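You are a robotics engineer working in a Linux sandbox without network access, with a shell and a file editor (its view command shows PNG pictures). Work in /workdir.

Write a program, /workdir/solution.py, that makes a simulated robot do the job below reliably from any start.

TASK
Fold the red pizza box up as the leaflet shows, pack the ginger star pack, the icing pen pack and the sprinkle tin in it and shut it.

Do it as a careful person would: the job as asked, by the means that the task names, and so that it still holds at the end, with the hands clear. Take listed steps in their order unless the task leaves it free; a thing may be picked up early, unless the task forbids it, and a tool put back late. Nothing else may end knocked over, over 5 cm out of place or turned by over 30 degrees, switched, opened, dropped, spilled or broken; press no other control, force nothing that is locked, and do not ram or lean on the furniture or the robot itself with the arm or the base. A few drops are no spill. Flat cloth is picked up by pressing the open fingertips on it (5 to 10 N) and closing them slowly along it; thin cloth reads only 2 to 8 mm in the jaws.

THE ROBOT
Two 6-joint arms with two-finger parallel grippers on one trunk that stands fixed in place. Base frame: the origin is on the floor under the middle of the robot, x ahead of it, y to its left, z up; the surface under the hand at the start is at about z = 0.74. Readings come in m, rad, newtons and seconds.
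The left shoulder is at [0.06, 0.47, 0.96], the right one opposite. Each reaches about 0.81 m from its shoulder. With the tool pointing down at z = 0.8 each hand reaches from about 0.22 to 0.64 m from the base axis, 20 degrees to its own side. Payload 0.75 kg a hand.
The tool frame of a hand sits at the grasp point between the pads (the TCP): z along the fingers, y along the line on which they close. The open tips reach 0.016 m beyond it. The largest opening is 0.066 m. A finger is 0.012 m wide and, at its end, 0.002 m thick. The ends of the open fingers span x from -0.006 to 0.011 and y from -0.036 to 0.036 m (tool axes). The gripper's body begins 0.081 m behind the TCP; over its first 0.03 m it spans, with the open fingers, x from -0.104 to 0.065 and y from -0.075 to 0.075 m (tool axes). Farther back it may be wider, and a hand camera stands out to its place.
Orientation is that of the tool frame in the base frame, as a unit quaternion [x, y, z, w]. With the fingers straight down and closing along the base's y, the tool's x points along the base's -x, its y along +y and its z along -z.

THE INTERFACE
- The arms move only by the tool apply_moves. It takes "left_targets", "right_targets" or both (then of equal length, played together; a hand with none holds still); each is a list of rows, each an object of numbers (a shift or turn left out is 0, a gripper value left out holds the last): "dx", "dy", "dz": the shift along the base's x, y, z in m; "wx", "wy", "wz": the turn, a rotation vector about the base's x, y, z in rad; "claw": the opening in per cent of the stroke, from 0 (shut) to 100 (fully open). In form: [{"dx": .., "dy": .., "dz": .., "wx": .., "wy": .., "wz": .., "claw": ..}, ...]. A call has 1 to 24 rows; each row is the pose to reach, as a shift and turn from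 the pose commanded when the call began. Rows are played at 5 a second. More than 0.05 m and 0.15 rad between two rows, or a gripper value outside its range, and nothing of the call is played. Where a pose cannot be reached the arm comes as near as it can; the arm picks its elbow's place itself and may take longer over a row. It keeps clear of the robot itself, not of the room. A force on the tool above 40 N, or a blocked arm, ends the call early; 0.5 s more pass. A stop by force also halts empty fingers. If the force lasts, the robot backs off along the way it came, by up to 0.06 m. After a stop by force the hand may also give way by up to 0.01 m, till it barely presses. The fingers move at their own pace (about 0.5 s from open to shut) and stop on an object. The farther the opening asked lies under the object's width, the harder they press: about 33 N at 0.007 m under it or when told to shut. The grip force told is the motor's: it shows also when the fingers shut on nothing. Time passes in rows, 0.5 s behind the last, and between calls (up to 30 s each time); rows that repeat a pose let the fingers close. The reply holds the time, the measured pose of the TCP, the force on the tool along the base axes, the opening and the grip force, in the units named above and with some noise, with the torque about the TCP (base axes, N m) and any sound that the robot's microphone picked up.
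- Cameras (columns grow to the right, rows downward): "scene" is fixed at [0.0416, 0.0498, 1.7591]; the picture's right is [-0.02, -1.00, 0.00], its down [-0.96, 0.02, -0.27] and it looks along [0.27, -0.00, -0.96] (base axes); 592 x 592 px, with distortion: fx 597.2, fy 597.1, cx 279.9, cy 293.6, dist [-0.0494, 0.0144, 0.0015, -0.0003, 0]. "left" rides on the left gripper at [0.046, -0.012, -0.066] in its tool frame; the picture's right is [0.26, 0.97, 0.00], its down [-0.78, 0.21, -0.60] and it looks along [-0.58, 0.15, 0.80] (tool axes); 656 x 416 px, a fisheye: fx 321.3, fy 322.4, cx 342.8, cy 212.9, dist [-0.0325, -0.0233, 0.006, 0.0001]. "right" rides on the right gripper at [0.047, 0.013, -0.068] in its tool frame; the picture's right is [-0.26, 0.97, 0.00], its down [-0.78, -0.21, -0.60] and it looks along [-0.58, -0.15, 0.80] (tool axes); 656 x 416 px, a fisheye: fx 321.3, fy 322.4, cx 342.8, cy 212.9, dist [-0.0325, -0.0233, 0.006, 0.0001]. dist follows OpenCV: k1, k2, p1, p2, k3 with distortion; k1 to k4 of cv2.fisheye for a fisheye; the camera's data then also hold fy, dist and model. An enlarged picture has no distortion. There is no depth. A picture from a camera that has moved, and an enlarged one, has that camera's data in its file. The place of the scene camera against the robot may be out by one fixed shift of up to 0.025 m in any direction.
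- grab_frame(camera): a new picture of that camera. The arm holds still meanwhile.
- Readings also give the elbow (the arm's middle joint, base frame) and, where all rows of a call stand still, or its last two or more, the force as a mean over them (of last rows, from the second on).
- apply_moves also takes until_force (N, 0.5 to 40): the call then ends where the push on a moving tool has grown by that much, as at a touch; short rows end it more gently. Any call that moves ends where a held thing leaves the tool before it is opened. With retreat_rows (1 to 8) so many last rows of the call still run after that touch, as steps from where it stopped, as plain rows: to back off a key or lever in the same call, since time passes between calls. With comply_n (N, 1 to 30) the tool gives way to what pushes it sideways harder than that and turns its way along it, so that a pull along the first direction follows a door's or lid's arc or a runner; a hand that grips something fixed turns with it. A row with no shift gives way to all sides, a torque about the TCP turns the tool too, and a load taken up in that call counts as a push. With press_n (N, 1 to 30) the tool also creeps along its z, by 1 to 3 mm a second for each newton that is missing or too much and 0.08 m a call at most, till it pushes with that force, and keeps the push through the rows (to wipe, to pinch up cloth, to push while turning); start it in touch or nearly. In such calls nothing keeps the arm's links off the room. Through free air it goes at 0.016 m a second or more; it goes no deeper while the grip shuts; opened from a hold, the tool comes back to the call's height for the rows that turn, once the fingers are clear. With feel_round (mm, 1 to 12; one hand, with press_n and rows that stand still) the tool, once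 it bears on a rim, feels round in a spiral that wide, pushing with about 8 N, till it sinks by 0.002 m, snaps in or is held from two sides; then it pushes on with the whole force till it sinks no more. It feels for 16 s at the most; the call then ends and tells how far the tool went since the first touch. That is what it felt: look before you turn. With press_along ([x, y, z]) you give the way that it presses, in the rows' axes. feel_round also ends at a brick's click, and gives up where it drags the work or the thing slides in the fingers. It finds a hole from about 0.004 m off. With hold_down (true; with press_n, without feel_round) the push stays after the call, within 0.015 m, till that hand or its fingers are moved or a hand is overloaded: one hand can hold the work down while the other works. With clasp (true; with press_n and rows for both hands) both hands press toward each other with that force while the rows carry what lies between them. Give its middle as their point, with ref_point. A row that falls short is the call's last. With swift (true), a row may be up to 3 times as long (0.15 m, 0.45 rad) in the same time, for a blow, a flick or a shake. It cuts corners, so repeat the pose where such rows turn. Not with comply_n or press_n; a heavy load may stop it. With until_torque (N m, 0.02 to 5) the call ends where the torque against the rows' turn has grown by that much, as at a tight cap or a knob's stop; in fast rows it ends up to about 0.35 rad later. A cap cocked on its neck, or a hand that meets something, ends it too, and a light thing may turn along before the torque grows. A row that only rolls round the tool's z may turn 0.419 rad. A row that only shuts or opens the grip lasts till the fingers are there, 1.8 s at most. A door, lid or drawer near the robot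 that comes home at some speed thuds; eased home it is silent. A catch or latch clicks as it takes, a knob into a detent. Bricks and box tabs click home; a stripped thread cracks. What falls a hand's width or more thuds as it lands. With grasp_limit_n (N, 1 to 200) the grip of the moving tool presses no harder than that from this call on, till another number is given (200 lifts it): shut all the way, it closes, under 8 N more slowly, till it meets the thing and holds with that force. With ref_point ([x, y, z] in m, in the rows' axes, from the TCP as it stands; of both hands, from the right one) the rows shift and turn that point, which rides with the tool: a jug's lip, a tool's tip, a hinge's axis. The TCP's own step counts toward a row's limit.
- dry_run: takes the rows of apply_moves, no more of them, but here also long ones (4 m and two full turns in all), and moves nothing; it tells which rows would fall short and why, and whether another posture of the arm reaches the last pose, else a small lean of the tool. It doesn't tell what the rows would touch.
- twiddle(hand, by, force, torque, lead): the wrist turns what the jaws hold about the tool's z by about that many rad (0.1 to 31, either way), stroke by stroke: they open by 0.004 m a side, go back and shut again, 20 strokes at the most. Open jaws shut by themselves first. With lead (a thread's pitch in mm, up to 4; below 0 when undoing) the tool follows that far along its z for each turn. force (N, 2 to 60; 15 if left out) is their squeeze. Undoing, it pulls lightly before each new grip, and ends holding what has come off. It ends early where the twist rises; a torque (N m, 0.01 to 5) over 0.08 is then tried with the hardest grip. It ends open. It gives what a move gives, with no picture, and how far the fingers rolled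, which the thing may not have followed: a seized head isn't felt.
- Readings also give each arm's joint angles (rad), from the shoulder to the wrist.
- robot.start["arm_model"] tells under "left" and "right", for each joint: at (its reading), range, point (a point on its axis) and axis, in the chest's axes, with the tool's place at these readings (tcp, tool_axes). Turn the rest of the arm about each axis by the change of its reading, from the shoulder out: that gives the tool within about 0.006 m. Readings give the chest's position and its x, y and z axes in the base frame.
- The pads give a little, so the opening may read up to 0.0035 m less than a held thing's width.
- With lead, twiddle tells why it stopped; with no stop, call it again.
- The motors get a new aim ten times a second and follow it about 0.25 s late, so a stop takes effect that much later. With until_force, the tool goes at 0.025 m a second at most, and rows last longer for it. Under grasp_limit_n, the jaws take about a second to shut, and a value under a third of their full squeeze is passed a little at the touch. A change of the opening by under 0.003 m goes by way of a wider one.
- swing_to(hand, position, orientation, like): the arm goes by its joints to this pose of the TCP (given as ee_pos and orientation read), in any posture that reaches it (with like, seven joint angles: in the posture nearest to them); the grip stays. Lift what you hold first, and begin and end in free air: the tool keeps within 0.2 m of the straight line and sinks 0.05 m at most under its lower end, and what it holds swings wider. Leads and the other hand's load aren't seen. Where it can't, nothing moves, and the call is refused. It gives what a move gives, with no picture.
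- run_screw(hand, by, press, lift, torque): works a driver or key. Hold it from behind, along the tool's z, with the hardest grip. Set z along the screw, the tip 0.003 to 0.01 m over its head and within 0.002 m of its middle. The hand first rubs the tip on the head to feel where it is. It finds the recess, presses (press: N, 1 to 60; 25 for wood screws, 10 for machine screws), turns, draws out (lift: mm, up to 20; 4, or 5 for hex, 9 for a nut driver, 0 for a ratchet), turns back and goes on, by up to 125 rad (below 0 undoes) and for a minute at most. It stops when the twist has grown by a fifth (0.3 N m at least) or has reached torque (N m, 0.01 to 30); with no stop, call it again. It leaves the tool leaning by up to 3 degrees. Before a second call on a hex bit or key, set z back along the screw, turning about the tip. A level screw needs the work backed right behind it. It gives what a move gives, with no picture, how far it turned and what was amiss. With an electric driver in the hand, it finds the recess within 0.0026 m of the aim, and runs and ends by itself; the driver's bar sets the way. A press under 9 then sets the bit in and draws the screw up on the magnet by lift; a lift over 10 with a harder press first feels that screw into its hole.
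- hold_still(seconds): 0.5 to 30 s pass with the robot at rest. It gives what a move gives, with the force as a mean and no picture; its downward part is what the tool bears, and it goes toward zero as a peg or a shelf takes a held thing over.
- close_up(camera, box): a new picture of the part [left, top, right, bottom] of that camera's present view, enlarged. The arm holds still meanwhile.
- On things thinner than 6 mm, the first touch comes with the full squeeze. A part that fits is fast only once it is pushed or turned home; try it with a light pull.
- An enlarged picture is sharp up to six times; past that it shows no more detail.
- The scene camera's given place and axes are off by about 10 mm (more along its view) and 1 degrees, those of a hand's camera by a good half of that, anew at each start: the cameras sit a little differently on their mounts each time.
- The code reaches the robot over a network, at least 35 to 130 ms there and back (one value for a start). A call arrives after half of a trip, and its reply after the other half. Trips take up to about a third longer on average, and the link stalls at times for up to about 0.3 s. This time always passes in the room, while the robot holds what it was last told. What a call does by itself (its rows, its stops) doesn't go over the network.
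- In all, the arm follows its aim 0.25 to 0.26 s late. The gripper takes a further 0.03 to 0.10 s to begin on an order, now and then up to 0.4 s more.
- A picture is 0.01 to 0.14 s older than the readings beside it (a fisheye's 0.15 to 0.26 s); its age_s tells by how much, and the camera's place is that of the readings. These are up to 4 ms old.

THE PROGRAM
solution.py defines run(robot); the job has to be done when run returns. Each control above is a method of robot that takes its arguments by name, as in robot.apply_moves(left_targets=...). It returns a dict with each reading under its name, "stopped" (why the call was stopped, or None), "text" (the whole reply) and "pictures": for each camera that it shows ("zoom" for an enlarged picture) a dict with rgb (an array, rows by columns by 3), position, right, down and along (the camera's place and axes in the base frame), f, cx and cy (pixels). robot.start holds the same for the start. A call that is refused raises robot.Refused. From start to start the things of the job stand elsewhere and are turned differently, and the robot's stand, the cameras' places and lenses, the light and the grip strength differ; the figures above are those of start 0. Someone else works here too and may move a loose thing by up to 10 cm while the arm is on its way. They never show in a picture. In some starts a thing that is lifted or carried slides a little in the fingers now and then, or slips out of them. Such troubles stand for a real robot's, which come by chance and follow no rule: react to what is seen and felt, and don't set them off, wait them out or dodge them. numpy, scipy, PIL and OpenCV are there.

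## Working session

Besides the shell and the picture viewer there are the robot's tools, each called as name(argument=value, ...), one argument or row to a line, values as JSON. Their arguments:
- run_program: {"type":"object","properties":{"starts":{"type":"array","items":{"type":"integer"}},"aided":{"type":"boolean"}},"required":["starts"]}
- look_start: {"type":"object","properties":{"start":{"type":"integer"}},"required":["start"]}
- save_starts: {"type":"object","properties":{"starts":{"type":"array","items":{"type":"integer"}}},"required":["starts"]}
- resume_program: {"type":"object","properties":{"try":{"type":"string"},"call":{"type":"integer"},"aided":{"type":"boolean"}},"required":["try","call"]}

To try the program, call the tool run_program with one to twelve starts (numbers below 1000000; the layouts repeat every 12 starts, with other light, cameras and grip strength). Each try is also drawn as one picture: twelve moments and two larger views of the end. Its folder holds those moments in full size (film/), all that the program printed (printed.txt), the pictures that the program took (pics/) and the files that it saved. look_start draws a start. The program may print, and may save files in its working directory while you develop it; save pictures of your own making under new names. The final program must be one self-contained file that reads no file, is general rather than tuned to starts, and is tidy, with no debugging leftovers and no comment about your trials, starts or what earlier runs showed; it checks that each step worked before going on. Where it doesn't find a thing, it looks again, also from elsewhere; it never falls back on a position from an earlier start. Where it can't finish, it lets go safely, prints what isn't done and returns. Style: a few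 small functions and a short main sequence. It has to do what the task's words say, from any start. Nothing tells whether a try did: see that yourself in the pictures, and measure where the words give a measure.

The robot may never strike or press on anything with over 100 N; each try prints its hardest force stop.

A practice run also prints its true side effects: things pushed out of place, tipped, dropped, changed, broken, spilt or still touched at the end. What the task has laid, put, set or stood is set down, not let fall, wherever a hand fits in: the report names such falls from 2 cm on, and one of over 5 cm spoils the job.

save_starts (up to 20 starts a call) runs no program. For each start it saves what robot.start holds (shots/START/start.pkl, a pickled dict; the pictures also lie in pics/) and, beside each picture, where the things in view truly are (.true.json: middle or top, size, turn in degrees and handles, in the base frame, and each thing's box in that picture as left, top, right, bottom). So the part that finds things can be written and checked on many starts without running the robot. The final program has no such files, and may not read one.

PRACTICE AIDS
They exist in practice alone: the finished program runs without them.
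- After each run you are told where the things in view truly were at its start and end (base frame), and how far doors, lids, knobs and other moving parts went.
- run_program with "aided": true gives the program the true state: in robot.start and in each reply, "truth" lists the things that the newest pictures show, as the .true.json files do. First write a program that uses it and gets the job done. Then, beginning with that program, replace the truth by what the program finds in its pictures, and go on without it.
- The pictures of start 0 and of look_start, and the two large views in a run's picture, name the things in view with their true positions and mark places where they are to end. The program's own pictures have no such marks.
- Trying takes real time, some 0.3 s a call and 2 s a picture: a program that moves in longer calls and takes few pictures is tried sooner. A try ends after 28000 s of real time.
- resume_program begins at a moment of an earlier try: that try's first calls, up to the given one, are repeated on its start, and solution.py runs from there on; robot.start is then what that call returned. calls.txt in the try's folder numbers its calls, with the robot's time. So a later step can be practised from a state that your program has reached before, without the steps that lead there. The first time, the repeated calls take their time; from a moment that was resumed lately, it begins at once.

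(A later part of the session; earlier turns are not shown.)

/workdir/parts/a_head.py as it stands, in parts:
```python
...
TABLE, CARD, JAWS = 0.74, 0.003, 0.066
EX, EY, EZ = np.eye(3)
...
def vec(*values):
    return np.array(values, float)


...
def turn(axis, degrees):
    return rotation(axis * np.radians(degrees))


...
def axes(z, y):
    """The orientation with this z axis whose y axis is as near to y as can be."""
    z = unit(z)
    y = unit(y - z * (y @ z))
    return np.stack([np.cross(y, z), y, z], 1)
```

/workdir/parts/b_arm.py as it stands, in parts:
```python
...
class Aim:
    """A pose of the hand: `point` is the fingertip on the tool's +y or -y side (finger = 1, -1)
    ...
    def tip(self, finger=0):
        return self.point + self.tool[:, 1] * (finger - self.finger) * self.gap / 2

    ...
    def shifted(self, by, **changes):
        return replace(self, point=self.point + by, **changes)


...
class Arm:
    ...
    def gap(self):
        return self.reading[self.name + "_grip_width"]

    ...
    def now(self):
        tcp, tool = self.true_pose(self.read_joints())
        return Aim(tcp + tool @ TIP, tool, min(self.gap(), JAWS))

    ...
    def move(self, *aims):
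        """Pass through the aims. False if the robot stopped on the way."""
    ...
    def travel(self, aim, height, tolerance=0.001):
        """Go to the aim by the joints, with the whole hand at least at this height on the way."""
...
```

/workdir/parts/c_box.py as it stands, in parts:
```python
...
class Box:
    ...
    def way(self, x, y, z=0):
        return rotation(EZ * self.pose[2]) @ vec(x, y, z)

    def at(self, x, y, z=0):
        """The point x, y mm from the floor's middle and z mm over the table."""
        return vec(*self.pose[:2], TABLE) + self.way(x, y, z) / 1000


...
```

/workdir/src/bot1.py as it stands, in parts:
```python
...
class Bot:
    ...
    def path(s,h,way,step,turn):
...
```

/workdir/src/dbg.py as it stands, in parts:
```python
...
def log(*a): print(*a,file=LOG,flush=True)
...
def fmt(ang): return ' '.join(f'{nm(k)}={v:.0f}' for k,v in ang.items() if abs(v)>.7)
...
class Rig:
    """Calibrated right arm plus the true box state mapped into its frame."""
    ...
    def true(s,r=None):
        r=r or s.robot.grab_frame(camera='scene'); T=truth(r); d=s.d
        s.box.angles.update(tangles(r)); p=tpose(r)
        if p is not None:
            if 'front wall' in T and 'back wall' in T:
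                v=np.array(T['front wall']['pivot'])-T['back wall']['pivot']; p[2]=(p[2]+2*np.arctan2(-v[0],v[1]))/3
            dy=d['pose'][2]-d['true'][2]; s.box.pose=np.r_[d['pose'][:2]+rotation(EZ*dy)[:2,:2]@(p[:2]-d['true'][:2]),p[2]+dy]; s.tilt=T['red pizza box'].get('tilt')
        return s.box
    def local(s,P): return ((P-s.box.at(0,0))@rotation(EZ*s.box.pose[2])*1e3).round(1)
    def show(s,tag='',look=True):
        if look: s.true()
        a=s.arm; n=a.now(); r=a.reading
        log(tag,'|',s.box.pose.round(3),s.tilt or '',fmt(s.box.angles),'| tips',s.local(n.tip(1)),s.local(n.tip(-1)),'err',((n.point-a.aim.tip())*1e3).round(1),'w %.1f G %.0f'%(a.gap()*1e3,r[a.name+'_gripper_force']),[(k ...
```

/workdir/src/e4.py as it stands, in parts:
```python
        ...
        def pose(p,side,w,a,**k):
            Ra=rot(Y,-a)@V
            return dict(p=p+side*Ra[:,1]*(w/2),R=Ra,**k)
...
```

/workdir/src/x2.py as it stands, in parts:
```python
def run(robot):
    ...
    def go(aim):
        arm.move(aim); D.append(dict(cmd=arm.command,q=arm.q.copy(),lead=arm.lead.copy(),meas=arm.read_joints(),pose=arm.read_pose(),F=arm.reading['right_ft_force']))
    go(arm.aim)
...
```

```bash
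cd /workdir && cat parts/a_head.py parts/b_arm.py parts/c_box.py
```

```text
"""Fold the red pizza box, pack the three things into it and shut it."""
from dataclasses import dataclass, field, replace

import cv2
import numpy as np
from scipy.spatial.transform import Rotation

TABLE, CARD, JAWS = 0.74, 0.003, 0.066
EX, EY, EZ = np.eye(3)


class Failed(Exception):
    """A step could not be done."""


def vec(*values):
    return np.array(values, float)


def mm(*values):
    return vec(*values) / 1000


def unit(v):
    return v / np.linalg.norm(v, axis=-1, keepdims=True)


def rotation(v):
    return cv2.Rodrigues(np.asarray(v, float))[0]


def turn(axis, degrees):
    return rotation(axis * np.radians(degrees))


def rotvec(matrix):
    return Rotation.from_matrix(matrix).as_rotvec()


def axes(z, y):
    """The orientation with this z axis whose y axis is as near to y as can be."""
    z = unit(z)
    y = unit(y - z * (y @ z))
    return np.stack([np.cross(y, z), y, z], 1)


# ---------------------------------------------------------------- the arms

UPPER_ARM, FOREARM, HAND = vec(0.05955, 0, 0.3), 0.3, 0.2
JOINT_LOW, JOINT_HIGH = vec(-2.0, -1.2, 0.5, -2.4, 0.2, -3.0), vec(2.0, 1.17, 2.8, 2.4, 2.1, 3.0)
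JOINT_SLACK = vec(5.3, 11, 8.5, 3, 3, 4.7) / 1000
JOINT_STIFFNESS = vec(100, 240, 240, 30, 70, 15)
TIP = mm(3.7, 0, 17)
HULL = np.array([mm(x, s * y, z) for s in (1, -1) for x, y, z in [
    (25, 60, -50), (-25, 60, -50), (25, 78, -81), (-25, 78, -81), (25, 78, -111), (-25, 78, -111), (-110, 27, -81),
    (-110, 27, -130), (68, 35, -60), (68, 35, -111), (35, 35, -200), (-35, 35, -200)]]) - TIP


def forward(q):
    """TCP, tool axes and joint axes (points, directions), from the shoulder."""
    base = rotation(EZ * q[0])
    elbow = base @ rotation(EY * q[1]) @ UPPER_ARM
    fore = base @ rotation(EY * (q[1] + q[2]))
    wrist = elbow + FOREARM * fore[:, 2]
    rolled = fore @ rotation(EZ * q[3])
    tool = rolled @ rotation(EY * q[4]) @ rotation(EZ * q[5])
    points = np.array([EZ * 0, EZ * 0, elbow, wrist, wrist, wrist])
    directions = np.array([EZ, base[:, 1], base[:, 1], fore[:, 2], rolled[:, 1], tool[:, 2]])
    return wrist + HAND * tool[:, 2], tool, points, directions


def inverse(tcp, tool):
    """Joint angles for a TCP pose given from the shoulder, or None."""
    wrist, upper = tcp - HAND * tool[:, 2], np.linalg.norm(UPPER_ARM)
    cosine = (wrist @ wrist - upper ** 2 - FOREARM ** 2) / (2 * upper * FOREARM)
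    if abs(cosine) >= 1:
        return None
    bend, crook = np.arccos(cosine), np.arctan2(UPPER_ARM[0], UPPER_ARM[2])
    swing = np.arctan2(wrist[1], wrist[0])
    lift = np.arctan2(np.hypot(*wrist[:2]), wrist[2]) - np.arctan2(FOREARM * np.sin(bend), upper + FOREARM * cosine)
    rest = (rotation(EZ * swing) @ rotation(EY * (lift + bend))).T @ tool
    return vec(swing, lift - crook, bend + crook, np.arctan2(rest[1, 2], rest[0, 2]),
               np.arccos(np.clip(rest[2, 2], -1, 1)), np.arctan2(rest[2, 1], -rest[2, 0]))


@dataclass
class Aim:
    """A pose of the hand: `point` is the fingertip on the tool's +y or -y side (finger = 1, -1)
    or the middle between the tips (0), and `push` is the force to exert there."""
    point: np.ndarray
    tool: np.ndarray
    gap: float = JAWS
    finger: int = 0
    push: np.ndarray = field(default_factory=lambda: np.zeros(3))
    squeeze: float = 0.0
    rows: int = 1

    def tip(self, finger=0):
        return self.point + self.tool[:, 1] * (finger - self.finger) * self.gap / 2

    def hull(self):
        return self.tip() + HULL @ self.tool.T

    def shifted(self, by, **changes):
        return replace(self, point=self.point + by, **changes)


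def between(start, end):
    """The aims, one a row, that lead from one aim to another."""
    point, twist = start.tip(end.finger), rotvec(end.tool @ start.tool.T)
    need = max(np.linalg.norm(end.point - point) / 0.025, np.linalg.norm(twist) / 0.09)
    rows = max(end.rows, int(np.ceil(need + np.linalg.norm(end.push - start.push) / 12)))
    return [Aim(point + (end.point - point) * t, rotation(twist * t) @ start.tool,
                start.gap + (end.gap - start.gap) * t, end.finger, start.push + (end.push - start.push) * t,
                start.squeeze + (end.squeeze - start.squeeze) * t) for t in np.arange(1, rows + 1) / rows]


class Arm:
    """One arm with its camera. `error` holds the joints' offsets and the shifts and turns of
    the shoulder and of the camera's mount."""

    def __init__(self, robot, name):
        self.robot, self.name, self.side = robot, name, 1 if name == "left" else -1
        self.shoulder = vec(0.06, 0.47 * self.side, 0.96)
        self.error, self.mask, self.room = np.zeros(18), None, lambda points: np.ones(len(points))
        self.reading, picture = robot.start, robot.start["pictures"][name]
        tcp, tool = self.read_pose()
        self.mount = tool.T @ (picture["position"] - tcp), tool.T @ picture_axes(picture)
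        self.restart()
        self.command = self.command_for(self.aim)

    def read_pose(self):
        return vec(*self.reading[self.name + "_ee_pos"]), \
            Rotation.from_quat(self.reading[self.name + "_orientation"]).as_matrix()

    def read_joints(self):
        tcp, tool = self.read_pose()
        q = inverse(tcp - self.shoulder, tool)
        if q is None:
            q = vec(*self.reading[self.name + "_joint angles"])[[0, 1, 3, 4, 5, 6]]
            q[[0, 3, 5]] *= -self.side
        return q

    def gap(self):
        return self.reading[self.name + "_grip_width"]

    def true_pose(self, q, error=None):
        error = self.error if error is None else error
        tcp, tool = forward(q + error[:6])[:2]
        lean = rotation(error[9:12])
        return self.shoulder + error[6:9] + lean @ tcp, lean @ tool

    def camera(self, q, error=None):
        error = self.error if error is None else error
        tcp, tool = self.true_pose(q, error)
        return tcp + tool @ (self.mount[0] + error[12:15]), tool @ rotation(error[15:]) @ self.mount[1]

    def now(self):
        tcp, tool = self.true_pose(self.read_joints())
        return Aim(tcp + tool @ TIP, tool, min(self.gap(), JAWS))

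    def joints(self, aim):
        """The joint readings at which the hand truly is at this aim, or None."""
        back = rotation(-self.error[9:12])
        q = inverse(back @ (aim.tip() - aim.tool @ TIP - self.shoulder - self.error[6:9]), back @ aim.tool)
        return None if q is None else q - self.error[:6]

    def comfort(self, aim):
        """How well the aim keeps off the joints' ends, the table, the robot's plate and tall things (1 is ample)."""
        q = self.joints(aim)
        if q is None:
            return -9
        hull = np.vstack([aim.hull(), aim.tip(1) + EZ * 0.03, aim.tip(-1) + EZ * 0.03])
        room = [hull[:, 2] - TABLE - 0.005, np.maximum(hull[:, 0] - 0.19, hull[:, 2] - 0.84), self.room(hull)]
        return min(np.min([q - JOINT_LOW, JOINT_HIGH - q]) / 0.3, np.min(room) / 0.02)

    def restart(self):
        """Take the measured pose as the commanded one, as the robot does after a stop."""
        self.command, self.aim = self.read_pose(), self.now()
        self.q, self.lead = self.read_joints(), np.zeros(6)

    def command_for(self, aim):
        """The pose to command: ahead of the joints by their friction and their give under weight and push."""
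        tcp, _, points, directions = forward(self.q)
        torque = np.cross(directions, aim.point - self.shoulder - points) @ aim.push
        for place, weight, joints in ((points[2], 7.5, 2), (points[3], 5.8, 3), (tcp, 1.4, 6)):
            torque[:joints] += weight * np.cross(directions, place - points)[:joints, 2]
        tcp, tool = forward(self.q + self.lead + torque / JOINT_STIFFNESS)[:2]
        return tcp + self.shoulder, tool

    def advance(self, aim):
        q = self.joints(aim)
        if q is None:
            raise Failed(f"the {self.name} arm cannot reach {aim.point.round(3)}")
        self.lead = np.clip(self.lead + 6 * (q - self.q), -JOINT_SLACK, JOINT_SLACK)
        self.aim, self.q = aim, q
        self.command = self.command_for(aim)

    def move(self, *aims):
        """Pass through the aims. False if the robot stopped on the way."""
        path = [step for start, end in zip((self.aim,) + aims, aims) for step in between(start, end)]
        for first in range(0, len(path), 24):
            rows, (start, start_tool) = [], self.command
            for aim in path[first:first + 24]:
                self.advance(aim)
                (tcp, tool), claw = self.command, np.clip(100 * (aim.gap - aim.squeeze) / JAWS, 0, 100)
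                values = [*(tcp - start), *rotvec(tool @ start_tool.T), claw]
                rows.append(dict(zip(("dx", "dy", "dz", "wx", "wy", "wz", "claw"), map(float, values))))
            self.reading = self.robot.apply_moves(**{self.name + "_targets": rows})
            if self.reading["stopped"] or any("out of reach" in key for key in self.reading):
                self.restart()
                return False
        return True

    def settle(self, aim, tolerance=0.001):
        """Go to an aim in free air and trim away what the soft joints leave over."""
        for _ in range(5):
            if not self.move(aim):
                return False
            miss = self.q - self.read_joints()
            self.q -= miss
            self.command = self.command_for(aim)
            if np.linalg.norm(self.now().point - aim.tip()) < tolerance and np.abs(miss).max() < 6 * tolerance:
                break
            self.lead = np.where(np.abs(miss) > 0.001, np.sign(miss) * JOINT_SLACK, self.lead)
        return True

    def travel(self, aim, height, tolerance=0.001):
        """Go to the aim by the joints, with the whole hand at least at this height on the way."""
        def raised(a):
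            lowest = min(a.hull()[:, 2].min(), a.tip(1)[2], a.tip(-1)[2])
            return a.shifted(EZ * max(height - lowest, 0), push=EZ * 0, squeeze=a.squeeze, rows=1)

        start, end = raised(self.aim), raised(aim)
        first, last = self.joints(start), self.joints(end)
        if first is None or last is None:
            raise Failed(f"the {self.name} arm finds no way to {aim.point.round(3)}")
        count, way = int(np.abs(last - first).max() / 0.15) + 1, [start]
        for t in np.arange(1, count) / count:
            tcp, tool = self.true_pose(first + (last - first) * t)
            way.append(raised(replace(end, point=tcp + tool @ TIP, tool=tool, finger=0)))
        return self.move(*way, end) and self.settle(aim, tolerance)

    def look(self):
        picture = self.robot.grab_frame(camera=self.name)["pictures"][self.name]
        return View(picture, self, self.read_joints())


# ---------------------------------------------------------------- the box
# Blank coordinates in mm: x across the box, y toward its front wall, the origin in the middle of its floor.

class Panel:
    """A convex piece of card that turns about a crease of its parent."""

    def __init__(self, parent, corners, pivot=(0, 0), axis=(0, 0)):
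        self.parent, self.pivot, self.axis = parent, mm(*pivot, 0), vec(*axis, 0)
        self.corners = np.array([mm(x, y, 0) for x, y in corners])
        sides = np.roll(self.corners, -1, 0) - self.corners
        outward = unit(np.cross(sides, EZ))
        outward *= np.sign(outward[0] @ (self.corners[0] - self.corners.mean(0)))
        self.planes = np.vstack([EZ, -EZ, outward])
        self.offsets = np.r_[CARD / 2, CARD / 2, (outward * self.corners).sum(1)]
        rim = [(corner + side * (i + 0.5) / count, out) for corner, side, out in zip(self.corners, sides, outward)
               for count in [int(np.linalg.norm(side) / 0.004)] for i in range(count)]
        self.rim, self.rim_normals = np.array(rim).transpose(1, 0, 2)


def cut_blank():
    def across(*half):
        return list(half) + [(-x, y) for x, y in half[::-1]]

    panels = {
        "floor": Panel(None, across((81.5, 86.6), (81.5, -86.5))),
        "front": Panel("floor", across((83, 139.5), (83, 94), (81.5, 86.6)), (0, 86.6), (1, 0)),
        "top": Panel("front", across((78.6, 146.6), (79, 139.5)), (0, 139.5), (1, 0)),
        "inner": Panel("top", across((75.2, 196.3), (78.6, 146.6)), (0, 146.6), (1, 0)),
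        "back": Panel("floor", across((81.5, -86.5), (81.5, -139.5)), (0, -86.5), (-1, 0)),
        "lid": Panel("back", across((77.3, -139.5), (77.3, -302.7)), (0, -139.5), (-1, 0)),
        "flap": Panel("lid", across((72, -302.7), (60, -347)), (0, -302.7), (-1, 0))}
    for s in (1, -1):
        def own(*corners):
            return [(s * x, y) for x, y in corners]

        side = ("side", s)
        panels[side] = Panel("floor", own((81.5, 83.2), (134.7, 83.2), (134.7, -83.2), (81.5, -83.2)),
                             (81.5 * s, 0), (0, -s))
        for e in (1, -1):
            ear = own((84.3, 83.2 * e), (84.3, 142.3 * e), (122.5, 142.3 * e), (132.8, 122 * e), (132.8, 83.2 * e))
            panels["ear", s, e] = Panel(side, ear, (0, 83.2 * e), (e, 0))
        wing = own((77.3, -146.5), (85, -148.5), (94.5, -155), (101.5, -162.5), (112, -178.5), (121.3, -195),
                   (121.3, -277.5), (77.3, -296))
        panels["wing", s] = Panel("lid", wing, (77.3 * s, 0), (0, -s))
        panels["tab", s] = Panel("inner", own((27, 196.3), (30, 199.6), (60.7, 199.6), (63.3, 196.3)))
    return panels


PANELS = cut_blank()


@dataclass
class Box:
    """Where the floor lies (x, y, yaw) and how far each crease is folded (degrees)."""
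    pose: np.ndarray
    angles: dict = field(default_factory=dict)

    def frames(self):
        """For each panel, the turn and shift from blank coordinates to the base frame."""
        out = {"floor": (rotation(EZ * self.pose[2]), vec(*self.pose[:2], TABLE + CARD / 2))}
        for name, panel in list(PANELS.items())[1:]:
            spin, shift = out[panel.parent]
            fold = turn(panel.axis, self.angles.get(name, 0))
            out[name] = spin @ fold, shift + spin @ (panel.pivot - fold @ panel.pivot)
        return out

    def way(self, x, y, z=0):
        return rotation(EZ * self.pose[2]) @ vec(x, y, z)

    def at(self, x, y, z=0):
        """The point x, y mm from the floor's middle and z mm over the table."""
        return vec(*self.pose[:2], TABLE) + self.way(x, y, z) / 1000


def cast(frames, eye, points):
    """For the rays from the eye through the points: the first panel met (-1 for none) and whether on a red face."""
    nearest, which, face = np.full(len(points), np.inf), np.full(len(points), -1), np.zeros(len(points), bool)
    for index, (name, panel) in enumerate(PANELS.items()):
        spin, shift = frames[name]
        planes = panel.planes @ spin.T
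        rate = (points - eye) @ planes.T + 1e-12
        reach = (panel.offsets - planes @ (eye - shift)) / rate
        entries = np.where(rate < 0, reach, -np.inf)
        entry = entries.max(1)
        hit = (entry < np.where(rate > 0, reach, np.inf).min(1)) & (entry > 0) & (entry < nearest)
        nearest[hit], which[hit], face[hit] = entry[hit], index, entries.argmax(1)[hit] < 2
    return which, face
```

```bash
cd /workdir && cat parts/d_see.py parts/e_calibrate.py
```

```text
# ---------------------------------------------------------------- seeing

def picture_axes(picture):
    left, _, right = np.linalg.svd(np.array([picture["right"], picture["down"], picture["along"]], float).T)
    return left @ right


def sample(image, pixels):
    flat = pixels.reshape(-1, 1, 2).astype(np.float32)
    parts = [cv2.remap(image, flat[i:i + 30000], None, cv2.INTER_LINEAR) for i in range(0, len(flat), 30000)]
    return np.concatenate(parts).reshape(pixels.shape[:-1] + image.shape[2:])


class View:
    """A picture of a hand's fisheye camera and the joint readings at which it was taken."""

    def __init__(self, picture, arm, q):
        self.arm, self.q, self.rgb = arm, q, np.asarray(picture["rgb"])
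        self.focal, self.centre = vec(picture["f"], picture["fy"]), vec(picture["cx"], picture["cy"])
        self.lens = np.r_[np.asarray(picture["dist"], float)[3::-1], 1]
        smooth = cv2.GaussianBlur(self.rgb.astype(np.float32), (0, 0), 0.7)
        self.redness = smooth @ vec(1, -2, 1).astype(np.float32) / (smooth.sum(-1) + 20)

    def camera(self):
        return self.arm.camera(self.q)

    def project(self, points, camera=None):
        eye, spin = camera or self.camera()
        local = (points - eye) @ spin
        off = np.hypot(local[..., 0], local[..., 1]) + 1e-9
        angle = np.minimum(np.arctan2(off, local[..., 2]), 1.5)
        return self.centre + self.focal * local[..., :2] * (angle * np.polyval(self.lens, angle ** 2) / off)[..., None]

    def sees(self, pixels):
        return sample(self.arm.mask, pixels) > 0.99

    def normals(self, points, along, outward, camera=None):
        """Pixels of edge points, their outward normals in the picture, and pixels per metre outward."""
        pixels = self.project(points, camera)
        tangent = self.project(points + along * 1e-4, camera) - pixels + 1e-12
        normals = unit(tangent @ np.array([[0, 1], [-1, 0]]))
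        scale = ((self.project(points + outward * 1e-4, camera) - pixels) * normals).sum(1) / 1e-4
        return pixels, normals * np.where(scale < 0, -1, 1)[:, None], np.abs(scale) + 1e-6


def find_steps(image, pixels, normals, reach):
    """Where the image drops most steeply along each normal, and by how much."""
    offsets = np.arange(-reach - 1.5, reach + 1.6, 0.5)
    profile = sample(image, pixels[:, None] + normals[:, None] * offsets[:, None])
    drop = profile[:, :-4] - profile[:, 4:]
    best, each = drop[:, 1:-1].argmax(1) + 1, np.arange(len(pixels))
    before, peak, after = (drop[each, best + k] for k in (-1, 0, 1))
    shift = np.clip((after - before) / (2 * np.maximum(2 * peak - before - after, 1e-6)), -1, 1)
    return pixels + normals * (offsets[best + 2] + shift / 2)[:, None], peak


class Edges:
    """The rims of the box that a view should show as red against not red, and where it does show them."""

    def __init__(self, view, box, reach):
        self.view, self.pieces = view, []
        frames, eye = box.frames(), view.camera()[0]
        local, owner, points, along, outward = [], [], [], [], []
        for index, (name, panel) in enumerate(PANELS.items()):
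            spin, shift = frames[name]
            local.append(panel.rim + EZ * np.sign(spin[:, 2] @ (eye - spin @ panel.rim[0] - shift)) * CARD / 2)
            owner.append(np.full(len(panel.rim), index))
            points.append(local[-1] @ spin.T + shift)
            outward.append(panel.rim_normals @ spin.T)
            along.append(np.cross(outward[-1], spin[:, 2]))
        local, owner, points, along, outward = map(np.concatenate, (local, owner, points, along, outward))
        pixels, normals, scale = view.normals(points, along, outward)
        step = outward * (2 / scale)[:, None]
        which, face = cast(frames, eye, points - step)
        shown = (which == owner) & face & ~cast(frames, eye, points + step)[1] & view.sees(pixels)
        found, drop = find_steps(view.redness, pixels, normals, reach)
        good = shown & (drop > 0.05) & view.sees(found)
        self.expected = np.bincount(owner[shown], minlength=len(PANELS))
        self.local, self.owner, self.found, self.normals = local[good], owner[good], found[good], normals[good]

    def misses(self, frames, camera):
        """How many pixels each rim point lies from the edge found for it."""
        spins, shifts = (np.array(part)[self.owner] for part in zip(*frames.values()))
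        points = np.einsum("nij,nj->ni", spins, self.local) + shifts
        return ((self.view.project(points, camera) - self.found) * self.normals).sum(1)


def fit(misses, x, expected, spread, noise):
    """Least squares that gives little weight to misses far beyond the noise, with a prior on x."""
    for _ in range(5):
        now = misses(x)
        slopes = np.array([misses(x + step) - now for step in np.diag(spread * 1e-3)]) * 1e3
        weighted = slopes / (noise ** 2 + now ** 2)
        x = x - spread * np.linalg.solve(weighted @ slopes.T + np.eye(len(x)), weighted @ now + (x - expected) / spread)
    return x


# ---------------------------------------------------------------- finding the blank and calibrating the arms

ERROR_SPREAD = np.r_[[0.02] * 3, [0.04] * 3, [0.006] * 3, [0.012] * 3, [0.006] * 3, [0.008] * 3]
CELL = 0.004
GROUND = np.stack(np.broadcast_arrays(np.arange(0.05, 0.9, CELL)[:, None], np.arange(-0.9, 0.7, CELL), TABLE), -1)


def finger_outline(s):
    """Points, tangents and outward directions of the outline of an open finger's end, in tool axes."""
    lines = [((8.5, 34.5, 16), (13.8, 44.8, -9), (1, 1, 0)), ((8.5, 33, 16), (-1.1, 32.9, 15.7), (0, -1, 1)),
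             ((-1.1, 32.9, 15.7), (-13.3, 36, -19.3), (-1, 0, 0))]
    rows = [(a + (b - a) * t, unit(b - a), out) for a, b, out in np.array(lines) * vec(1, s, 1) / 1000
            for t in np.linspace(0.15, 0.9, 10)]
    return np.array(rows).transpose(1, 0, 2)


def mounted(arm, error):
    return arm.mount[0] + error[12:15], rotation(error[15:]) @ arm.mount[1]


def find_fingers(arm, views):
    """Mask the fingers, which stay dark in all views, and return the misfit of their outline as a function."""
    view, value = views[0], np.max([v.rgb.max(-1) for v in views], 0).astype(np.float32)
    dark = -np.log(cv2.GaussianBlur(value, (0, 0), 0.7) + 40)
    free = (value > 0.5 * np.percentile(value, 70)).astype(np.uint8)
    arm.mask = cv2.erode(free, np.ones((9, 9)), borderValue=0).astype(np.float32)
    shifts, found, normals = np.mgrid[-60:61:2, -60:61:2].reshape(2, -1).T[:, None], [], []
    for s in (1, -1):
        pixels, out, _ = view.normals(*finger_outline(s), mounted(arm, np.zeros(18)))
        steps = sample(dark, pixels - 3 * out + shifts) - sample(dark, pixels + 3 * out + shifts)
        found.append(find_steps(dark, pixels + shifts[np.clip(steps, -0.3, 0.3).mean(1).argmax()], out, 8)[0])
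        normals.append(out)
    points = np.vstack([finger_outline(s)[0] for s in (1, -1)])
    return lambda error: ((view.project(points, mounted(arm, error)) - np.vstack(found)) * np.vstack(normals)).sum(1)


def locate_blank(views):
    """Match the flat blank's shape to the red on the table."""
    evidence = np.zeros(GROUND.shape[:2], np.float32)
    for view in views:
        pixels = view.project(GROUND)
        evidence += view.sees(pixels) * np.where(sample(view.redness, pixels) > 0.15, 1, -1)
    evidence, best = np.pad(np.sign(evidence), 100), (0, None)
    for yaw in np.radians(np.arange(-180, 180, 3)):
        shape = np.zeros((201, 201), np.uint8)
        for panel in PANELS.values():
            corners = (panel.corners @ rotation(EZ * yaw).T)[:, 1::-1] / CELL + 100
            cv2.fillPoly(shape, [np.round(corners).astype(np.int32)], 1)
        pattern = 2.0 * shape - cv2.dilate(shape, np.ones((13, 13)))
        score = cv2.matchTemplate(evidence, pattern.astype(np.float32), cv2.TM_CCORR) / np.abs(pattern).sum()
        if score.max() > best[0]:
            best = score.max(), Box(vec(*GROUND[np.unravel_index(score.argmax(), score.shape)][:2], yaw))
    return best[1] if best[0] > 0.5 else None


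def fit_arm(arm, views, box, reaches, box_spread):
    """Find the arm's errors and the flat blank's place that explain all views. Returns the median miss in pixels."""
    fingers, first = find_fingers(arm, views), box.pose.copy()

    def misses(x):
        frames = Box(x[18:]).frames()
        return np.concatenate([e.misses(frames, arm.camera(e.view.q, x[:18])) for e in edges] + [fingers(x[:18])] * 3)

    for reach in reaches:
        edges, noise = [Edges(view, box, reach) for view in views], max(reach / 4, 1)
        x = fit(misses, np.r_[arm.error, box.pose], np.r_[np.zeros(18), first],
                np.r_[ERROR_SPREAD, box_spread * vec(1, 1, 3)], noise)
        arm.error, box.pose = x[:18], x[18:]
    return np.median(np.abs(misses(x)))


def glance(arm, target, heading, lean, distance):
    """The aim from which the camera sees the target. The heading of its gaze (degrees) and the tool's lean
    (outward, sideways) count from the line between shoulder and target."""
    out = unit((target - arm.shoulder) * vec(1, 1, 0))
    tool = axes(lean[0] * out + lean[1] * np.cross(EZ, out) - EZ, turn(EZ, 90 + heading) @ out)
    return Aim(target + tool @ (TIP - arm.mount[0] - distance * vec(-0.4, 0, 0.92)), tool)


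def survey(arm):
    """Look over the table from high up until the blank is found."""
    views = []
    for y, lean in ((0.12, 0.4), (0.28, 0.1), (0.42, -0.2)):
        arm.travel(Aim(vec(0.3, y * arm.side, 1.06), axes(vec(-0.2, -lean * arm.side, -1), EY)), 0, 0.01)
        views.append(arm.look())
        find_fingers(arm, views)
        box = len(views) > 1 and locate_blank(views)
        if box:
            return box, views
    raise Failed("the flat box was not found")


def calibrate(arm, box, views, box_spread):
    """Look at the flat blank in many postures and fit the arm's errors to it."""
    fit_arm(arm, views, box, (40, 25, 12, 6), 4 * box_spread)
    for y, heading, lean, distance in CALIBRATION_LOOKS:
        aim = glance(arm, box.at(0, y), -heading * arm.side, (lean[0], lean[1] * arm.side), distance)
        if arm.comfort(aim) > 0.3 and arm.travel(aim, TABLE + 0.08, 0.01):
            views.append(arm.look())
    if fit_arm(arm, views, box, (25, 12, 6, 3, 3), box_spread) > 0.8:
        raise Failed(f"the {arm.name} arm could not be calibrated")


CALIBRATION_LOOKS = [(-160, 0, (0, 0), 0.32), (-160, 60, (0.2, 0.4), 0.28), (-120, 100, (0, -0.3), 0.3),
                     (-60, 60, (0.4, 0), 0.28), (60, 50, (0.3, 0), 0.3), (60, 0, (0.6, -0.4), 0.3),
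                     (0, -50, (0.5, 0.4), 0.3), (-100, -90, (0.2, 0), 0.28), (-160, -40, (0, -0.4), 0.26),
                     (-100, 20, (0, 0), 0.24)]
```

```bash
cd /workdir && cat src/dbg.py src/x3.py tmp/load.py
```

```text
import pickle,time
np.set_printoptions(precision=4,suppress=True,linewidth=200)
LOG=open('log.txt','w')
def log(*a): print(*a,file=LOG,flush=True)
SHORT={'left side':('side',1),'right side':('side',-1),'left front ear':('ear',1,1),'right front ear':('ear',-1,1),'left back ear':('ear',1,-1),'right back ear':('ear',-1,-1),'front wall':'front','wall top':'top','inner wall':'inner','back wall':'back','lid':'lid','lid flap':'flap','left lid wing':('wing',1),'right lid wing':('wing',-1)}
def nm(k): return k if isinstance(k,str) else k[0]+''.join('+-'[v<0] for v in k[1:])
def truth(r): return {t['name'].replace('red pizza box ',''):t for t in r.get('truth',[])}
def tangles(r): return {SHORT[n]:t['now'] for n,t in truth(r).items() if n in SHORT}
def tpose(r):
    T=truth(r); b=T.get('red pizza box')
    if not b: return None
    for n,a in(('front wall',0),('back wall',0),('left side',1),('right side',1)):
        if n in T and 'axis' in T[n]: pass
    yaw=np.radians(b['yaw']+180); yaw=(yaw+np.pi)%(2*np.pi)-np.pi
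    return vec(*b['centre'][:2],yaw)
def fmt(ang): return ' '.join(f'{nm(k)}={v:.0f}' for k,v in ang.items() if abs(v)>.7)
def draw(view,box,reach=3):
    e=Edges(view,box,reach); im=view.rgb.copy(); fr=box.frames()
    for n,p in PANELS.items():
        for q in view.project(p.rim@fr[n][0].T+fr[n][1]): cv2.circle(im,tuple(int(round(a)) for a in np.clip(q,-9,999)),0,(0,0,255),-1)
    for q in e.found: cv2.circle(im,tuple(int(round(a)) for a in q),1,(0,255,0),-1)
    return im[...,::-1]
def dump(name,arm,views,**k):
    pickle.dump(dict(views=[dict(rgb=v.rgb,q=v.q) for v in views],error=arm.error,mask=arm.mask,**k),open(name,'wb'))
import os
class Rig:
    """Calibrated right arm plus the true box state mapped into its frame."""
    def __init__(s,robot,name):
        s.robot=robot; s.arm=Arm(robot,'right'); f=f'/workdir/tmp/rig_{name}.pkl'
        if os.path.exists(f): d=pickle.load(open(f,'rb'))
        else:
            box,views=survey(s.arm); calibrate(s.arm,box,views,.006)
            d=dict(error=s.arm.error,mask=s.arm.mask,pose=box.pose,true=tpose(robot.start)); dump('cal.pkl',s.arm,views,pose=box.pose); pickle.dump(d,open('rig.pkl','wb'))
            log('cal',box.pose,d['true'],(s.arm.error*1e3).round(1))
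        s.arm.error,s.arm.mask=d['error'],d['mask']; s.arm.aim=s.arm.now(); s.d=d; s.box=Box(d['pose'].copy()); s.true(robot.start)
    def true(s,r=None):
        r=r or s.robot.grab_frame(camera='scene'); T=truth(r); d=s.d
        s.box.angles.update(tangles(r)); p=tpose(r)
        if p is not None:
            if 'front wall' in T and 'back wall' in T:
                v=np.array(T['front wall']['pivot'])-T['back wall']['pivot']; p[2]=(p[2]+2*np.arctan2(-v[0],v[1]))/3
            dy=d['pose'][2]-d['true'][2]; s.box.pose=np.r_[d['pose'][:2]+rotation(EZ*dy)[:2,:2]@(p[:2]-d['true'][:2]),p[2]+dy]; s.tilt=T['red pizza box'].get('tilt')
        return s.box
    def local(s,P): return ((P-s.box.at(0,0))@rotation(EZ*s.box.pose[2])*1e3).round(1)
    def show(s,tag='',look=True):
        if look: s.true()
        a=s.arm; n=a.now(); r=a.reading
        log(tag,'|',s.box.pose.round(3),s.tilt or '',fmt(s.box.angles),'| tips',s.local(n.tip(1)),s.local(n.tip(-1)),'err',((n.point-a.aim.tip())*1e3).round(1),'w %.1f G %.0f'%(a.gap()*1e3,r[a.name+'_gripper_force']),[(k,r[k]) for k in r if 'hand' in k or 'sound' in k or 'heard' in k] or '')
def run(robot):
    g=Rig(robot,'10'); arm=g.arm
    def trial(gap,a0,F,plan,y=-30):
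        box=g.true(); X,Y=box.way(1,0),box.way(0,1); V=axes(-EZ+Y*.3,-X)
        T=lambda a: turn(Y,-a)@V
        start=Aim(box.at(-(134.7+gap)*0+134.7+gap,y,8),T(a0),finger=-1)
        arm.travel(start,TABLE+.03); g.show('above',False)
        arm.move(start.shifted(-EZ*.007,rows=3),start.shifted(-EZ*.007,push=-EZ*F,rows=3)); g.show('press')
        pi=arm.now().tip(1)
        for seg in plan:
            arm.move(*[Aim(pi+X*x/1e3,T(a),(w+2.5)/1e3,1,-EZ*F,.0025,n) for x,w,a,n in seg]); g.show(seg)
        arm.move(replace(arm.aim,push=EZ*0,squeeze=0,rows=1),arm.aim.shifted(EZ*.01,gap=JAWS,squeeze=0,push=EZ*0,rows=2))
    box=g.true(); a=Aim(box.at(0,-110,10),axes(-EZ,box.way(-1,0))); arm.travel(a,TABLE+.05)
    a=a.shifted(-EZ*.006,push=-EZ*10); arm.move(a); arm.move(a.shifted(vec(-.02,-.15,0),rows=16)); arm.move(arm.aim.shifted(EZ*.02,push=EZ*0)); g.show('dragged')
    for gap,a0,F in((3,-3,20),(3,-5,20),(3,-3,20),(3,-5,20)):
        trial(gap,a0,F,[[(1,57,a0,5)],[(4,52,10,5)]])
import pickle,glob,sys
exec(''.join(open(f).read() for f in sorted(glob.glob('/workdir/parts/[a-y]_*.py')))+open('/workdir/src/dbg.py').read().replace("open('log.txt','w')","sys.stdout"))
class Mock:
    def __init__(s,n=10): s.start=pickle.load(open(f'/workdir/shots/{n}/start.pkl','rb'))
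def restore(path,n=10,name='right'):
    d=pickle.load(open(path,'rb')); m=Mock(n); arm=Arm(m,name); arm.error=d['error']; arm.mask=d['mask']
    return arm,[View(dict(m.start['pictures'][name],rgb=v['rgb']),arm,v['q']) for v in d['views']],d
```

View /workdir/start0/pics/000_scene.png

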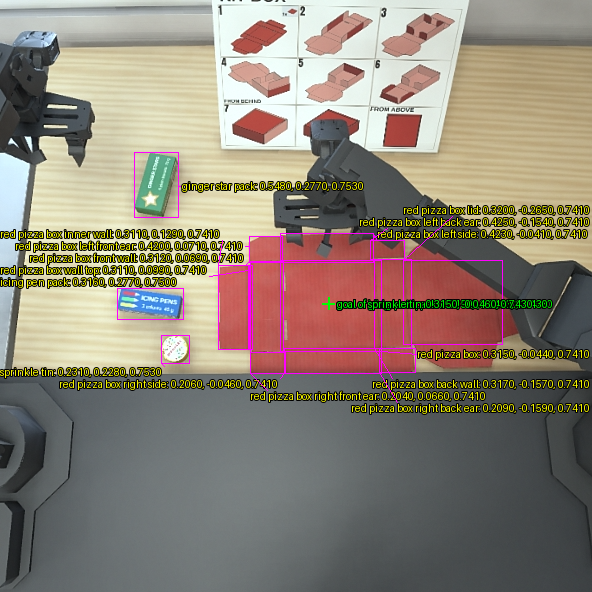

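```bash
cd /workdir && cat runs/023_start10/log.txt; ls runs; ls runs/023_start10; python3 - <<'E'
import json
d=json.load(open('shots/0/pics/000_scene.true.json')) if __import__('os').path.exists('shots/0/pics/000_scene.true.json') else None
import glob
print(glob.glob('shots/0/*'),glob.glob('shots/0/pics/*'))
if d:
    for t in (d if isinstance(d,list) else d.get('things',d)): print(t)
E
```

```text
cal [ 0.3923 -0.0493  0.0995] [ 0.398  -0.049   0.1047] [ -1.5   0.5   7.4  -3.2  30.9 -30.4   0.2  -0.1   0.7   0.3  -4.7  -0.5  -7.8  -2.1   0.3  -8.8  -2.9  -9.4]
dragged | [ 0.383 -0.164  0.068]   | tips [ -43.4 -147.9   24.1] [  22.6 -145.8   23.9] err [-0.8 -2.7 -0. ] w 66.2 G 0 
above | [ 0.383 -0.164  0.068]   | tips [ 72.3 -29.9  12. ] [138.2 -29.9   8.7] err [0.5 0.1 0.6] w 66.2 G 0 
press | [ 0.383 -0.164  0.068]   | tips [ 73.  -29.5   4.6] [138.4 -29.1   1.4] err [0.9 0.8 0.3] w 65.5 G 0 
[(1, 57, -3, 5)] | [ 0.385 -0.164  0.068]   | tips [ 73.5 -30.2   3.9] [134.4 -29.1   1.7] err [ 2.2 -0.2 -0.2] w 60.9 G 6 
[(4, 52, 10, 5)] | [ 0.382 -0.165  0.068]   | tips [ 79.4 -30.7   4.2] [129.3 -29.6  13.1] err [-0.5 -1.7 -0.7] w 50.8 G 0 
above | [ 0.379 -0.165  0.068]   | tips [ 70.2 -30.2  12.9] [135.9 -30.1   6.7] err [-1.8 -0.2 -1.1] w 66.2 G 0 
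press | [ 0.379 -0.165  0.068]   | tips [ 74.8 -30.2   6.7] [140.  -30.    1.5] err [2.5 0.1 0.2] w 65.4 G 0 
[(1, 57, -5, 5)] | [ 0.379 -0.165  0.068]   | tips [ 82.7 -31.9   4.2] [139.5 -30.1   1.3] err [ 5.8 -0.4 -1.4] w 56.9 G 0 
[(4, 52, 10, 5)] | [ 0.377 -0.167  0.068]   | tips [ 81.5 -32.4   4. ] [131.7 -31.   13.5] err [-0.9 -3.4 -2.8] w 51.1 G 0 
above | [ 0.371 -0.167  0.078]   | tips [ 71.9 -29.6   9.9] [137.4 -29.9   6.5] err [-0.1  0.2 -1.5] w 65.6 G 0 
press | [ 0.371 -0.167  0.078]   | tips [ 74.1 -30.6   4.3] [139.  -30.3   1.3] err [ 1.8 -0.3  0.1] w 65.0 G 0 
[(1, 57, -3, 5)] | [ 0.374 -0.168  0.078]   | tips [ 74.2 -30.7   3.7] [134.7 -29.1   1.4] err [ 2.6 -0.4 -0.2] w 60.5 G 10 
[(4, 52, 10, 5)] | [ 0.37  -0.169  0.078]  side+=1 | tips [ 81.7 -30.9   4.1] [131.9 -29.6  13.4] err [ 0.8 -1.5 -0.3] w 51.1 G 0 
above | [ 0.365 -0.169  0.085]  side+=1 | tips [ 72.5 -30.3  13.5] [138.1 -30.2   7.8] err [ 0.5 -0.2 -0.2] w 65.8 G 0 
press | [ 0.365 -0.169  0.085]  side+=1 | tips [ 72.5 -30.9   7. ] [137.3 -30.6   1.2] err [ 0.1 -0.8  0.2] w 65.1 G 0 
[(1, 57, -5, 5)] | [ 0.365 -0.169  0.085]  side+=1 | tips [ 79.  -33.3   4.7] [136.8 -31.2   1.5] err [ 4.8 -0.9 -1.3] w 57.9 G 1 
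[(4, 52, 10, 5)] | [ 0.364 -0.17   0.086]   | tips [ 76.1 -32.9   3.9] [126.9 -31.7  12.9] err [-2.7 -2.5 -3.4] w 51.6 G 0 
002_start0
004_start0
005_start0
006_start0
006_start10
007_start24
008_start10
009_start16
010_start16
011_start16
012_start0
013_start0
014_start0
015_start0
016_start0
017_start0
018_start0
019_start10
020_start10
021_start10
022_start10
023_start10
cal.pkl
calls.txt
film
film.png
log.txt
pics
printed.txt
rig.pkl
solution.py
['shots/0/start.pkl', 'shots/0/pics'] ['shots/0/pics/000_scene.png', 'shots/0/pics/000_left.json', 'shots/0/pics/000_left.png', 'shots/0/pics/000_scene.json', 'shots/0/pics/000_scene.true.json', 'shots/0/pics/000_right.true.json', 'shots/0/pics/000_right.png', 'shots/0/pics/000_left.true.json', 'shots/0/pics/000_right.json']
{'name': 'red pizza box', 'centre': [0.315, -0.044, 0.741], 'size': [0.163, 0.173, 0.003], 'yaw': -179.0, 'tilt': 0, 'foot_top_z': [0.74, 0.743], 'box': [280, 260, 381, 351]}
{'name': 'ginger star pack', 'centre': [0.548, 0.277, 0.753], 'size': [0.115, 0.052, 0.026], 'yaw': -11.0, 'tilt': 0, 'foot_top_z': [0.74, 0.766], 'box': [134, 152, 178, 217]}
{'name': 'red pizza box inside', 'top': [0.315, -0.046, 0.743], 'size': [0.136, 0.136], 'yaw': -179.0}
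{'name': 'icing pen pack', 'centre': [0.316, 0.277, 0.75], 'size': [0.11, 0.038, 0.02], 'yaw': -98.0, 'tilt': 0, 'foot_top_z': [0.74, 0.76], 'box': [117, 288, 183, 319]}
{'name': 'sprinkle tin', 'centre': [0.231, 0.228, 0.753], 'size': [0.046, 0.046, 0.026], 'yaw': -39.0, 'tilt': 0, 'foot_top_z': [0.74, 0.766], 'box': [161, 335, 189, 363]}
{'name': 'red pizza box left side', 'centre': [0.423, -0.041, 0.741], 'moves': 'turns', 'axis': [0.02, -1.0, 0.0], 'pivot': [0.396, -0.042, 0.741], 'now': -0.0, 'shut_open': [90.0, 0.0], 'box': [280, 233, 373, 262]}
{'name': 'red pizza box front wall', 'centre': [0.312, 0.069, 0.741], 'moves': 'turns', 'axis': [1.0, 0.02, 0.0], 'pivot': [0.313, 0.043, 0.741], 'now': -0.0, 'shut_open': [90.0, 0.0], 'box': [250, 261, 283, 352]}
{'name': 'red pizza box left front ear', 'centre': [0.42, 0.071, 0.741], 'handles': [[0.409, 0.094, 0.741]], 'moves': 'turns', 'axis': [1.0, 0.02, 0.0], 'pivot': [0.421, 0.042, 0.741], 'now': -0.0, 'shut_open': [90.0, 0.0], 'box': [249, 236, 282, 262]}
{'name': 'red pizza box wall top', 'centre': [0.311, 0.099, 0.741], 'moves': 'turns', 'axis': [1.0, 0.02, 0.0], 'pivot': [0.311, 0.096, 0.741], 'now': -0.0, 'shut_open': [90.0, 0.0], 'box': [248, 265, 252, 349]}
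{'name': 'red pizza box back wall', 'centre': [0.317, -0.157, 0.741], 'moves': 'turns', 'axis': [-1.0, -0.02, 0.0], 'pivot': [0.316, -0.13, 0.741], 'now': -0.0, 'shut_open': [90.0, 0.0], 'box': [374, 259, 411, 348]}
{'name': 'red pizza box right side', 'centre': [0.206, -0.046, 0.741], 'moves': 'turns', 'axis': [-0.02, 1.0, 0.0], 'pivot': [0.233, -0.046, 0.741], 'now': -0.0, 'shut_open': [90.0, 0.0], 'box': [284, 348, 381, 373]}
{'name': 'red pizza box left back ear', 'centre': [0.425, -0.154, 0.741], 'handles': [[0.415, -0.177, 0.741]], 'moves': 'turns', 'axis': [-1.0, -0.02, 0.0], 'pivot': [0.425, -0.125, 0.741], 'now': 0.0, 'shut_open': [90.0, 0.0], 'box': [370, 240, 404, 259]}
{'name': 'red pizza box inner wall', 'centre': [0.311, 0.129, 0.741], 'handles': [[0.31, 0.147, 0.741]], 'moves': 'turns', 'axis': [1.0, 0.02, 0.0], 'pivot': [0.311, 0.103, 0.741], 'now': -0.0, 'shut_open': [90.0, 0.0], 'box': [218, 265, 249, 349]}
{'name': 'red pizza box right front ear', 'centre': [0.204, 0.066, 0.741], 'handles': [[0.208, 0.089, 0.741]], 'moves': 'turns', 'axis': [1.0, 0.02, 0.0], 'pivot': [0.204, 0.037, 0.741], 'now': -0.0, 'shut_open': [90.0, 0.0], 'box': [250, 352, 285, 373]}
{'name': 'red pizza box right back ear', 'centre': [0.209, -0.159, 0.741], 'handles': [[0.214, -0.181, 0.741]], 'moves': 'turns', 'axis': [-1.0, -0.02, 0.0], 'pivot': [0.208, -0.129, 0.741], 'now': 0.0, 'shut_open': [90.0, 0.0], 'box': [379, 348, 415, 372]}
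{'name': 'red pizza box lid', 'centre': [0.32, -0.265, 0.741], 'moves': 'turns', 'axis': [-1.0, -0.02, 0.0], 'pivot': [0.318, -0.183, 0.741], 'now': 0.0, 'shut_open': [90.0, 0.0], 'box': [403, 260, 502, 344]}
```

```bash
cd /workdir && cat > src/x4.py <<'E'
def run(robot):
    g=Rig(robot,'10'); arm=g.arm
    def brief(tag):
        g.true(); n=arm.now(); i,o=g.local(n.tip(1)),g.local(n.tip(-1))
        log(tag,'x %.1f'%(g.box.pose[0]*1e3),fmt(g.box.angles),'| i %.1f %.1f o %.1f %.1f'%(i[0],i[2],o[0],o[2]),'w %.1f G %.0f'%(arm.gap()*1e3,arm.reading['right_gripper_force']),'f',np.round(arm.reading['right_ft_force']))
    def trial(a0,F,w,P,y=-30,pic=False):
        log('--- a0',a0,'F',F,'w',w,'P',P)
        box=g.true(); X,Y=box.way(1,0),box.way(0,1); V=axes(-EZ,-X)
        T=lambda a: turn(Y,-a)@V
        start=Aim(box.at(134.7+3,y,8),T(a0),finger=-1)
        arm.travel(start,TABLE+.03)
        arm.move(start.shifted(-EZ*.008,rows=3),start.shifted(-EZ*.008,push=-EZ*F,rows=3)); brief('press')
        pi=arm.now().tip(1)
        A=lambda a,n: Aim(pi,T(a),.061,1,-EZ*F-X*P,.061-w/1e3,n)
        arm.move(A(a0,5)); brief('close')
        for k,a in enumerate((-1.5,0,2,5,10)):
            arm.move(A(a,2)); brief(a)
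            if pic and k in(0,2,4): cv2.imwrite(f'z{k}.png',robot.close_up(camera='right',box=[250,150,490,310])['pictures']['zoom']['rgb'][...,::-1])
        arm.move(A(0,3),replace(arm.aim,push=EZ*0,squeeze=0,rows=1,tool=T(0)),arm.aim.shifted(EZ*.01,gap=JAWS,squeeze=0,push=EZ*0,rows=2,tool=T(0)))
    box=g.true(); a=Aim(box.at(0,-110,10),axes(-EZ,box.way(-1,0))); arm.travel(a,TABLE+.05)
    a=a.shifted(-EZ*.006,push=-EZ*10); arm.move(a); arm.move(a.shifted(vec(-.02,-.15,0),rows=16)); arm.move(arm.aim.shifted(EZ*.02,push=EZ*0)); g.show('dragged')
    trial(-3,20,57,0,pic=True); trial(-3,30,57,0); trial(-3,20,57,6); trial(-3,30,55,8)
E
./mk.sh src/x4.py
```

```text
(no output)
```

run_program(
  starts=[10],
  aided=true,
)

```text
start 10: the program ran to its end; ended at 81 s after 100 calls; force stops 0; side effects: none; picture: runs/024_start10/film.png
truly, at the start (base frame, m): red pizza box middle [0.398, -0.049, 0.741], turned -174.0 degrees; ginger star pack middle [0.539, 0.25, 0.753], turned 175.0 degrees; red pizza box inside top [0.398, -0.05, 0.743], turned -174.0 degrees; icing pen pack middle [0.408, 0.267, 0.75], turned -91.0 degrees; sprinkle tin middle [0.32, 0.227, 0.753], turned 15.0 degrees; red pizza box right side middle [0.291, -0.06, 0.741], turned to -0.0 degrees (shut 90.0, open 0.0); red pizza box front wall middle [0.387, 0.064, 0.741], turned to -0.0 degrees (shut 90.0, open 0.0); red pizza box right front ear middle [0.279, 0.052, 0.741], turned to -0.0 degrees (shut 90.0, open 0.0); red pizza box back wall middle [0.41, -0.161, 0.741], turned to -0.0 degrees (shut 90.0, open 0.0); red pizza box right back ear middle [0.302, -0.172, 0.741], turned to 0.0 degrees (shut 90.0, open 0.0); red pizza box wall top middle [0.384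, 0.094, 0.741], turned to -0.0 degrees (shut 90.0, open 0.0); red pizza box left side middle [0.506, -0.038, 0.741], turned to -0.0 degrees (shut 90.0, open 0.0); red pizza box inner wall middle [0.381, 0.123, 0.741], turned to -0.0 degrees (shut 90.0, open 0.0); red pizza box left front ear middle [0.494, 0.074, 0.741], turned to -0.0 degrees (shut 90.0, open 0.0); red pizza box left back ear middle [0.517, -0.15, 0.741], turned to 0.0 degrees (shut 90.0, open 0.0); red pizza box lid middle [0.421, -0.269, 0.741], turned to 0.0 degrees (shut 90.0, open 0.0)
truly, at the end (base frame, m): red pizza box middle [0.381, -0.166, 0.741], turned 179.0 degrees; ginger star pack middle [0.539, 0.25, 0.753], turned 175.0 degrees; red pizza box inside top [0.38, -0.167, 0.743], turned 179.0 degrees; icing pen pack middle [0.408, 0.267, 0.75], turned -91.0 degrees; sprinkle tin middle [0.32, 0.227, 0.753], turned 15.0 degrees; red pizza box left side middle [0.489, -0.168, 0.742], turned to 1.3 degrees (shut 90.0, open 0.0); red pizza box left back ear middle [0.486, -0.28, 0.742], turned to 0.1 degrees (shut 90.0, open 0.0); red pizza box back wall middle [0.378, -0.279, 0.742], turned to 0.1 degrees (shut 90.0, open 0.0); red pizza box left front ear middle [0.491, -0.055, 0.742], turned to -0.0 degrees (shut 90.0, open 0.0); red pizza box front wall middle [0.383, -0.052, 0.742], turned to 0.4 degrees (shut 90.0, open 0.0); red pizza box left lid wing middle [0.473, -0.392, 0.742], turned to 0.1 degrees (shut 90.0, open 0.0); red pizza box wall top middle [0.384, -0.023, 0.742], turned to -0.0 degrees (shut 90.0, open 0.0); red pizza box right side middle [0.272, -0.163, 0.742], turned to 0.2 degrees (shut 90.0, open 0.0); red pizza box lid middle [0.376, -0.387, 0.742], turned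 to -0.1 degrees (shut 90.0, open 0.0); red pizza box inner wall middle [0.384, 0.007, 0.742], turned to -0.0 degrees (shut 90.0, open 0.0); red pizza box right back ear middle [0.27, -0.276, 0.742], turned to 0.0 degrees (shut 90.0, open 0.0)
truly, parts that move: red pizza box right side turns from 90 (shut) to 0 (open) degrees: -0 at the start, -0 to 0.2 on the way, 0.2 at the end; red pizza box front wall turns from 90 (shut) to 0 (open) degrees: -0 at the start, -0 to 0.4 on the way, 0.4 at the end; red pizza box right front ear turns from 90 (shut) to 0 (open) degrees: -0 at the start, -0 to -0 on the way, 0 at the end; red pizza box back wall turns from 90 (shut) to 0 (open) degrees: -0 at the start, -0 to 0.2 on the way, 0.1 at the end; red pizza box right back ear turns from 90 (shut) to 0 (open) degrees: 0 at the start, 0 to 0.1 on the way, 0 at the end; red pizza box wall top turns from 90 (shut) to 0 (open) degrees: -0 at the start, -0 to -0 on the way, -0 at the end; red pizza box left side turns from 90 (shut) to 0 (open) degrees: -0 at the start, -0 to 14.9 on the way, 1.3 at the end; red pizza box inner wall turns from 90 (shut) to 0 (open) degrees: -0 at the start, -0 to -0 on the way, -0 at the end
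```

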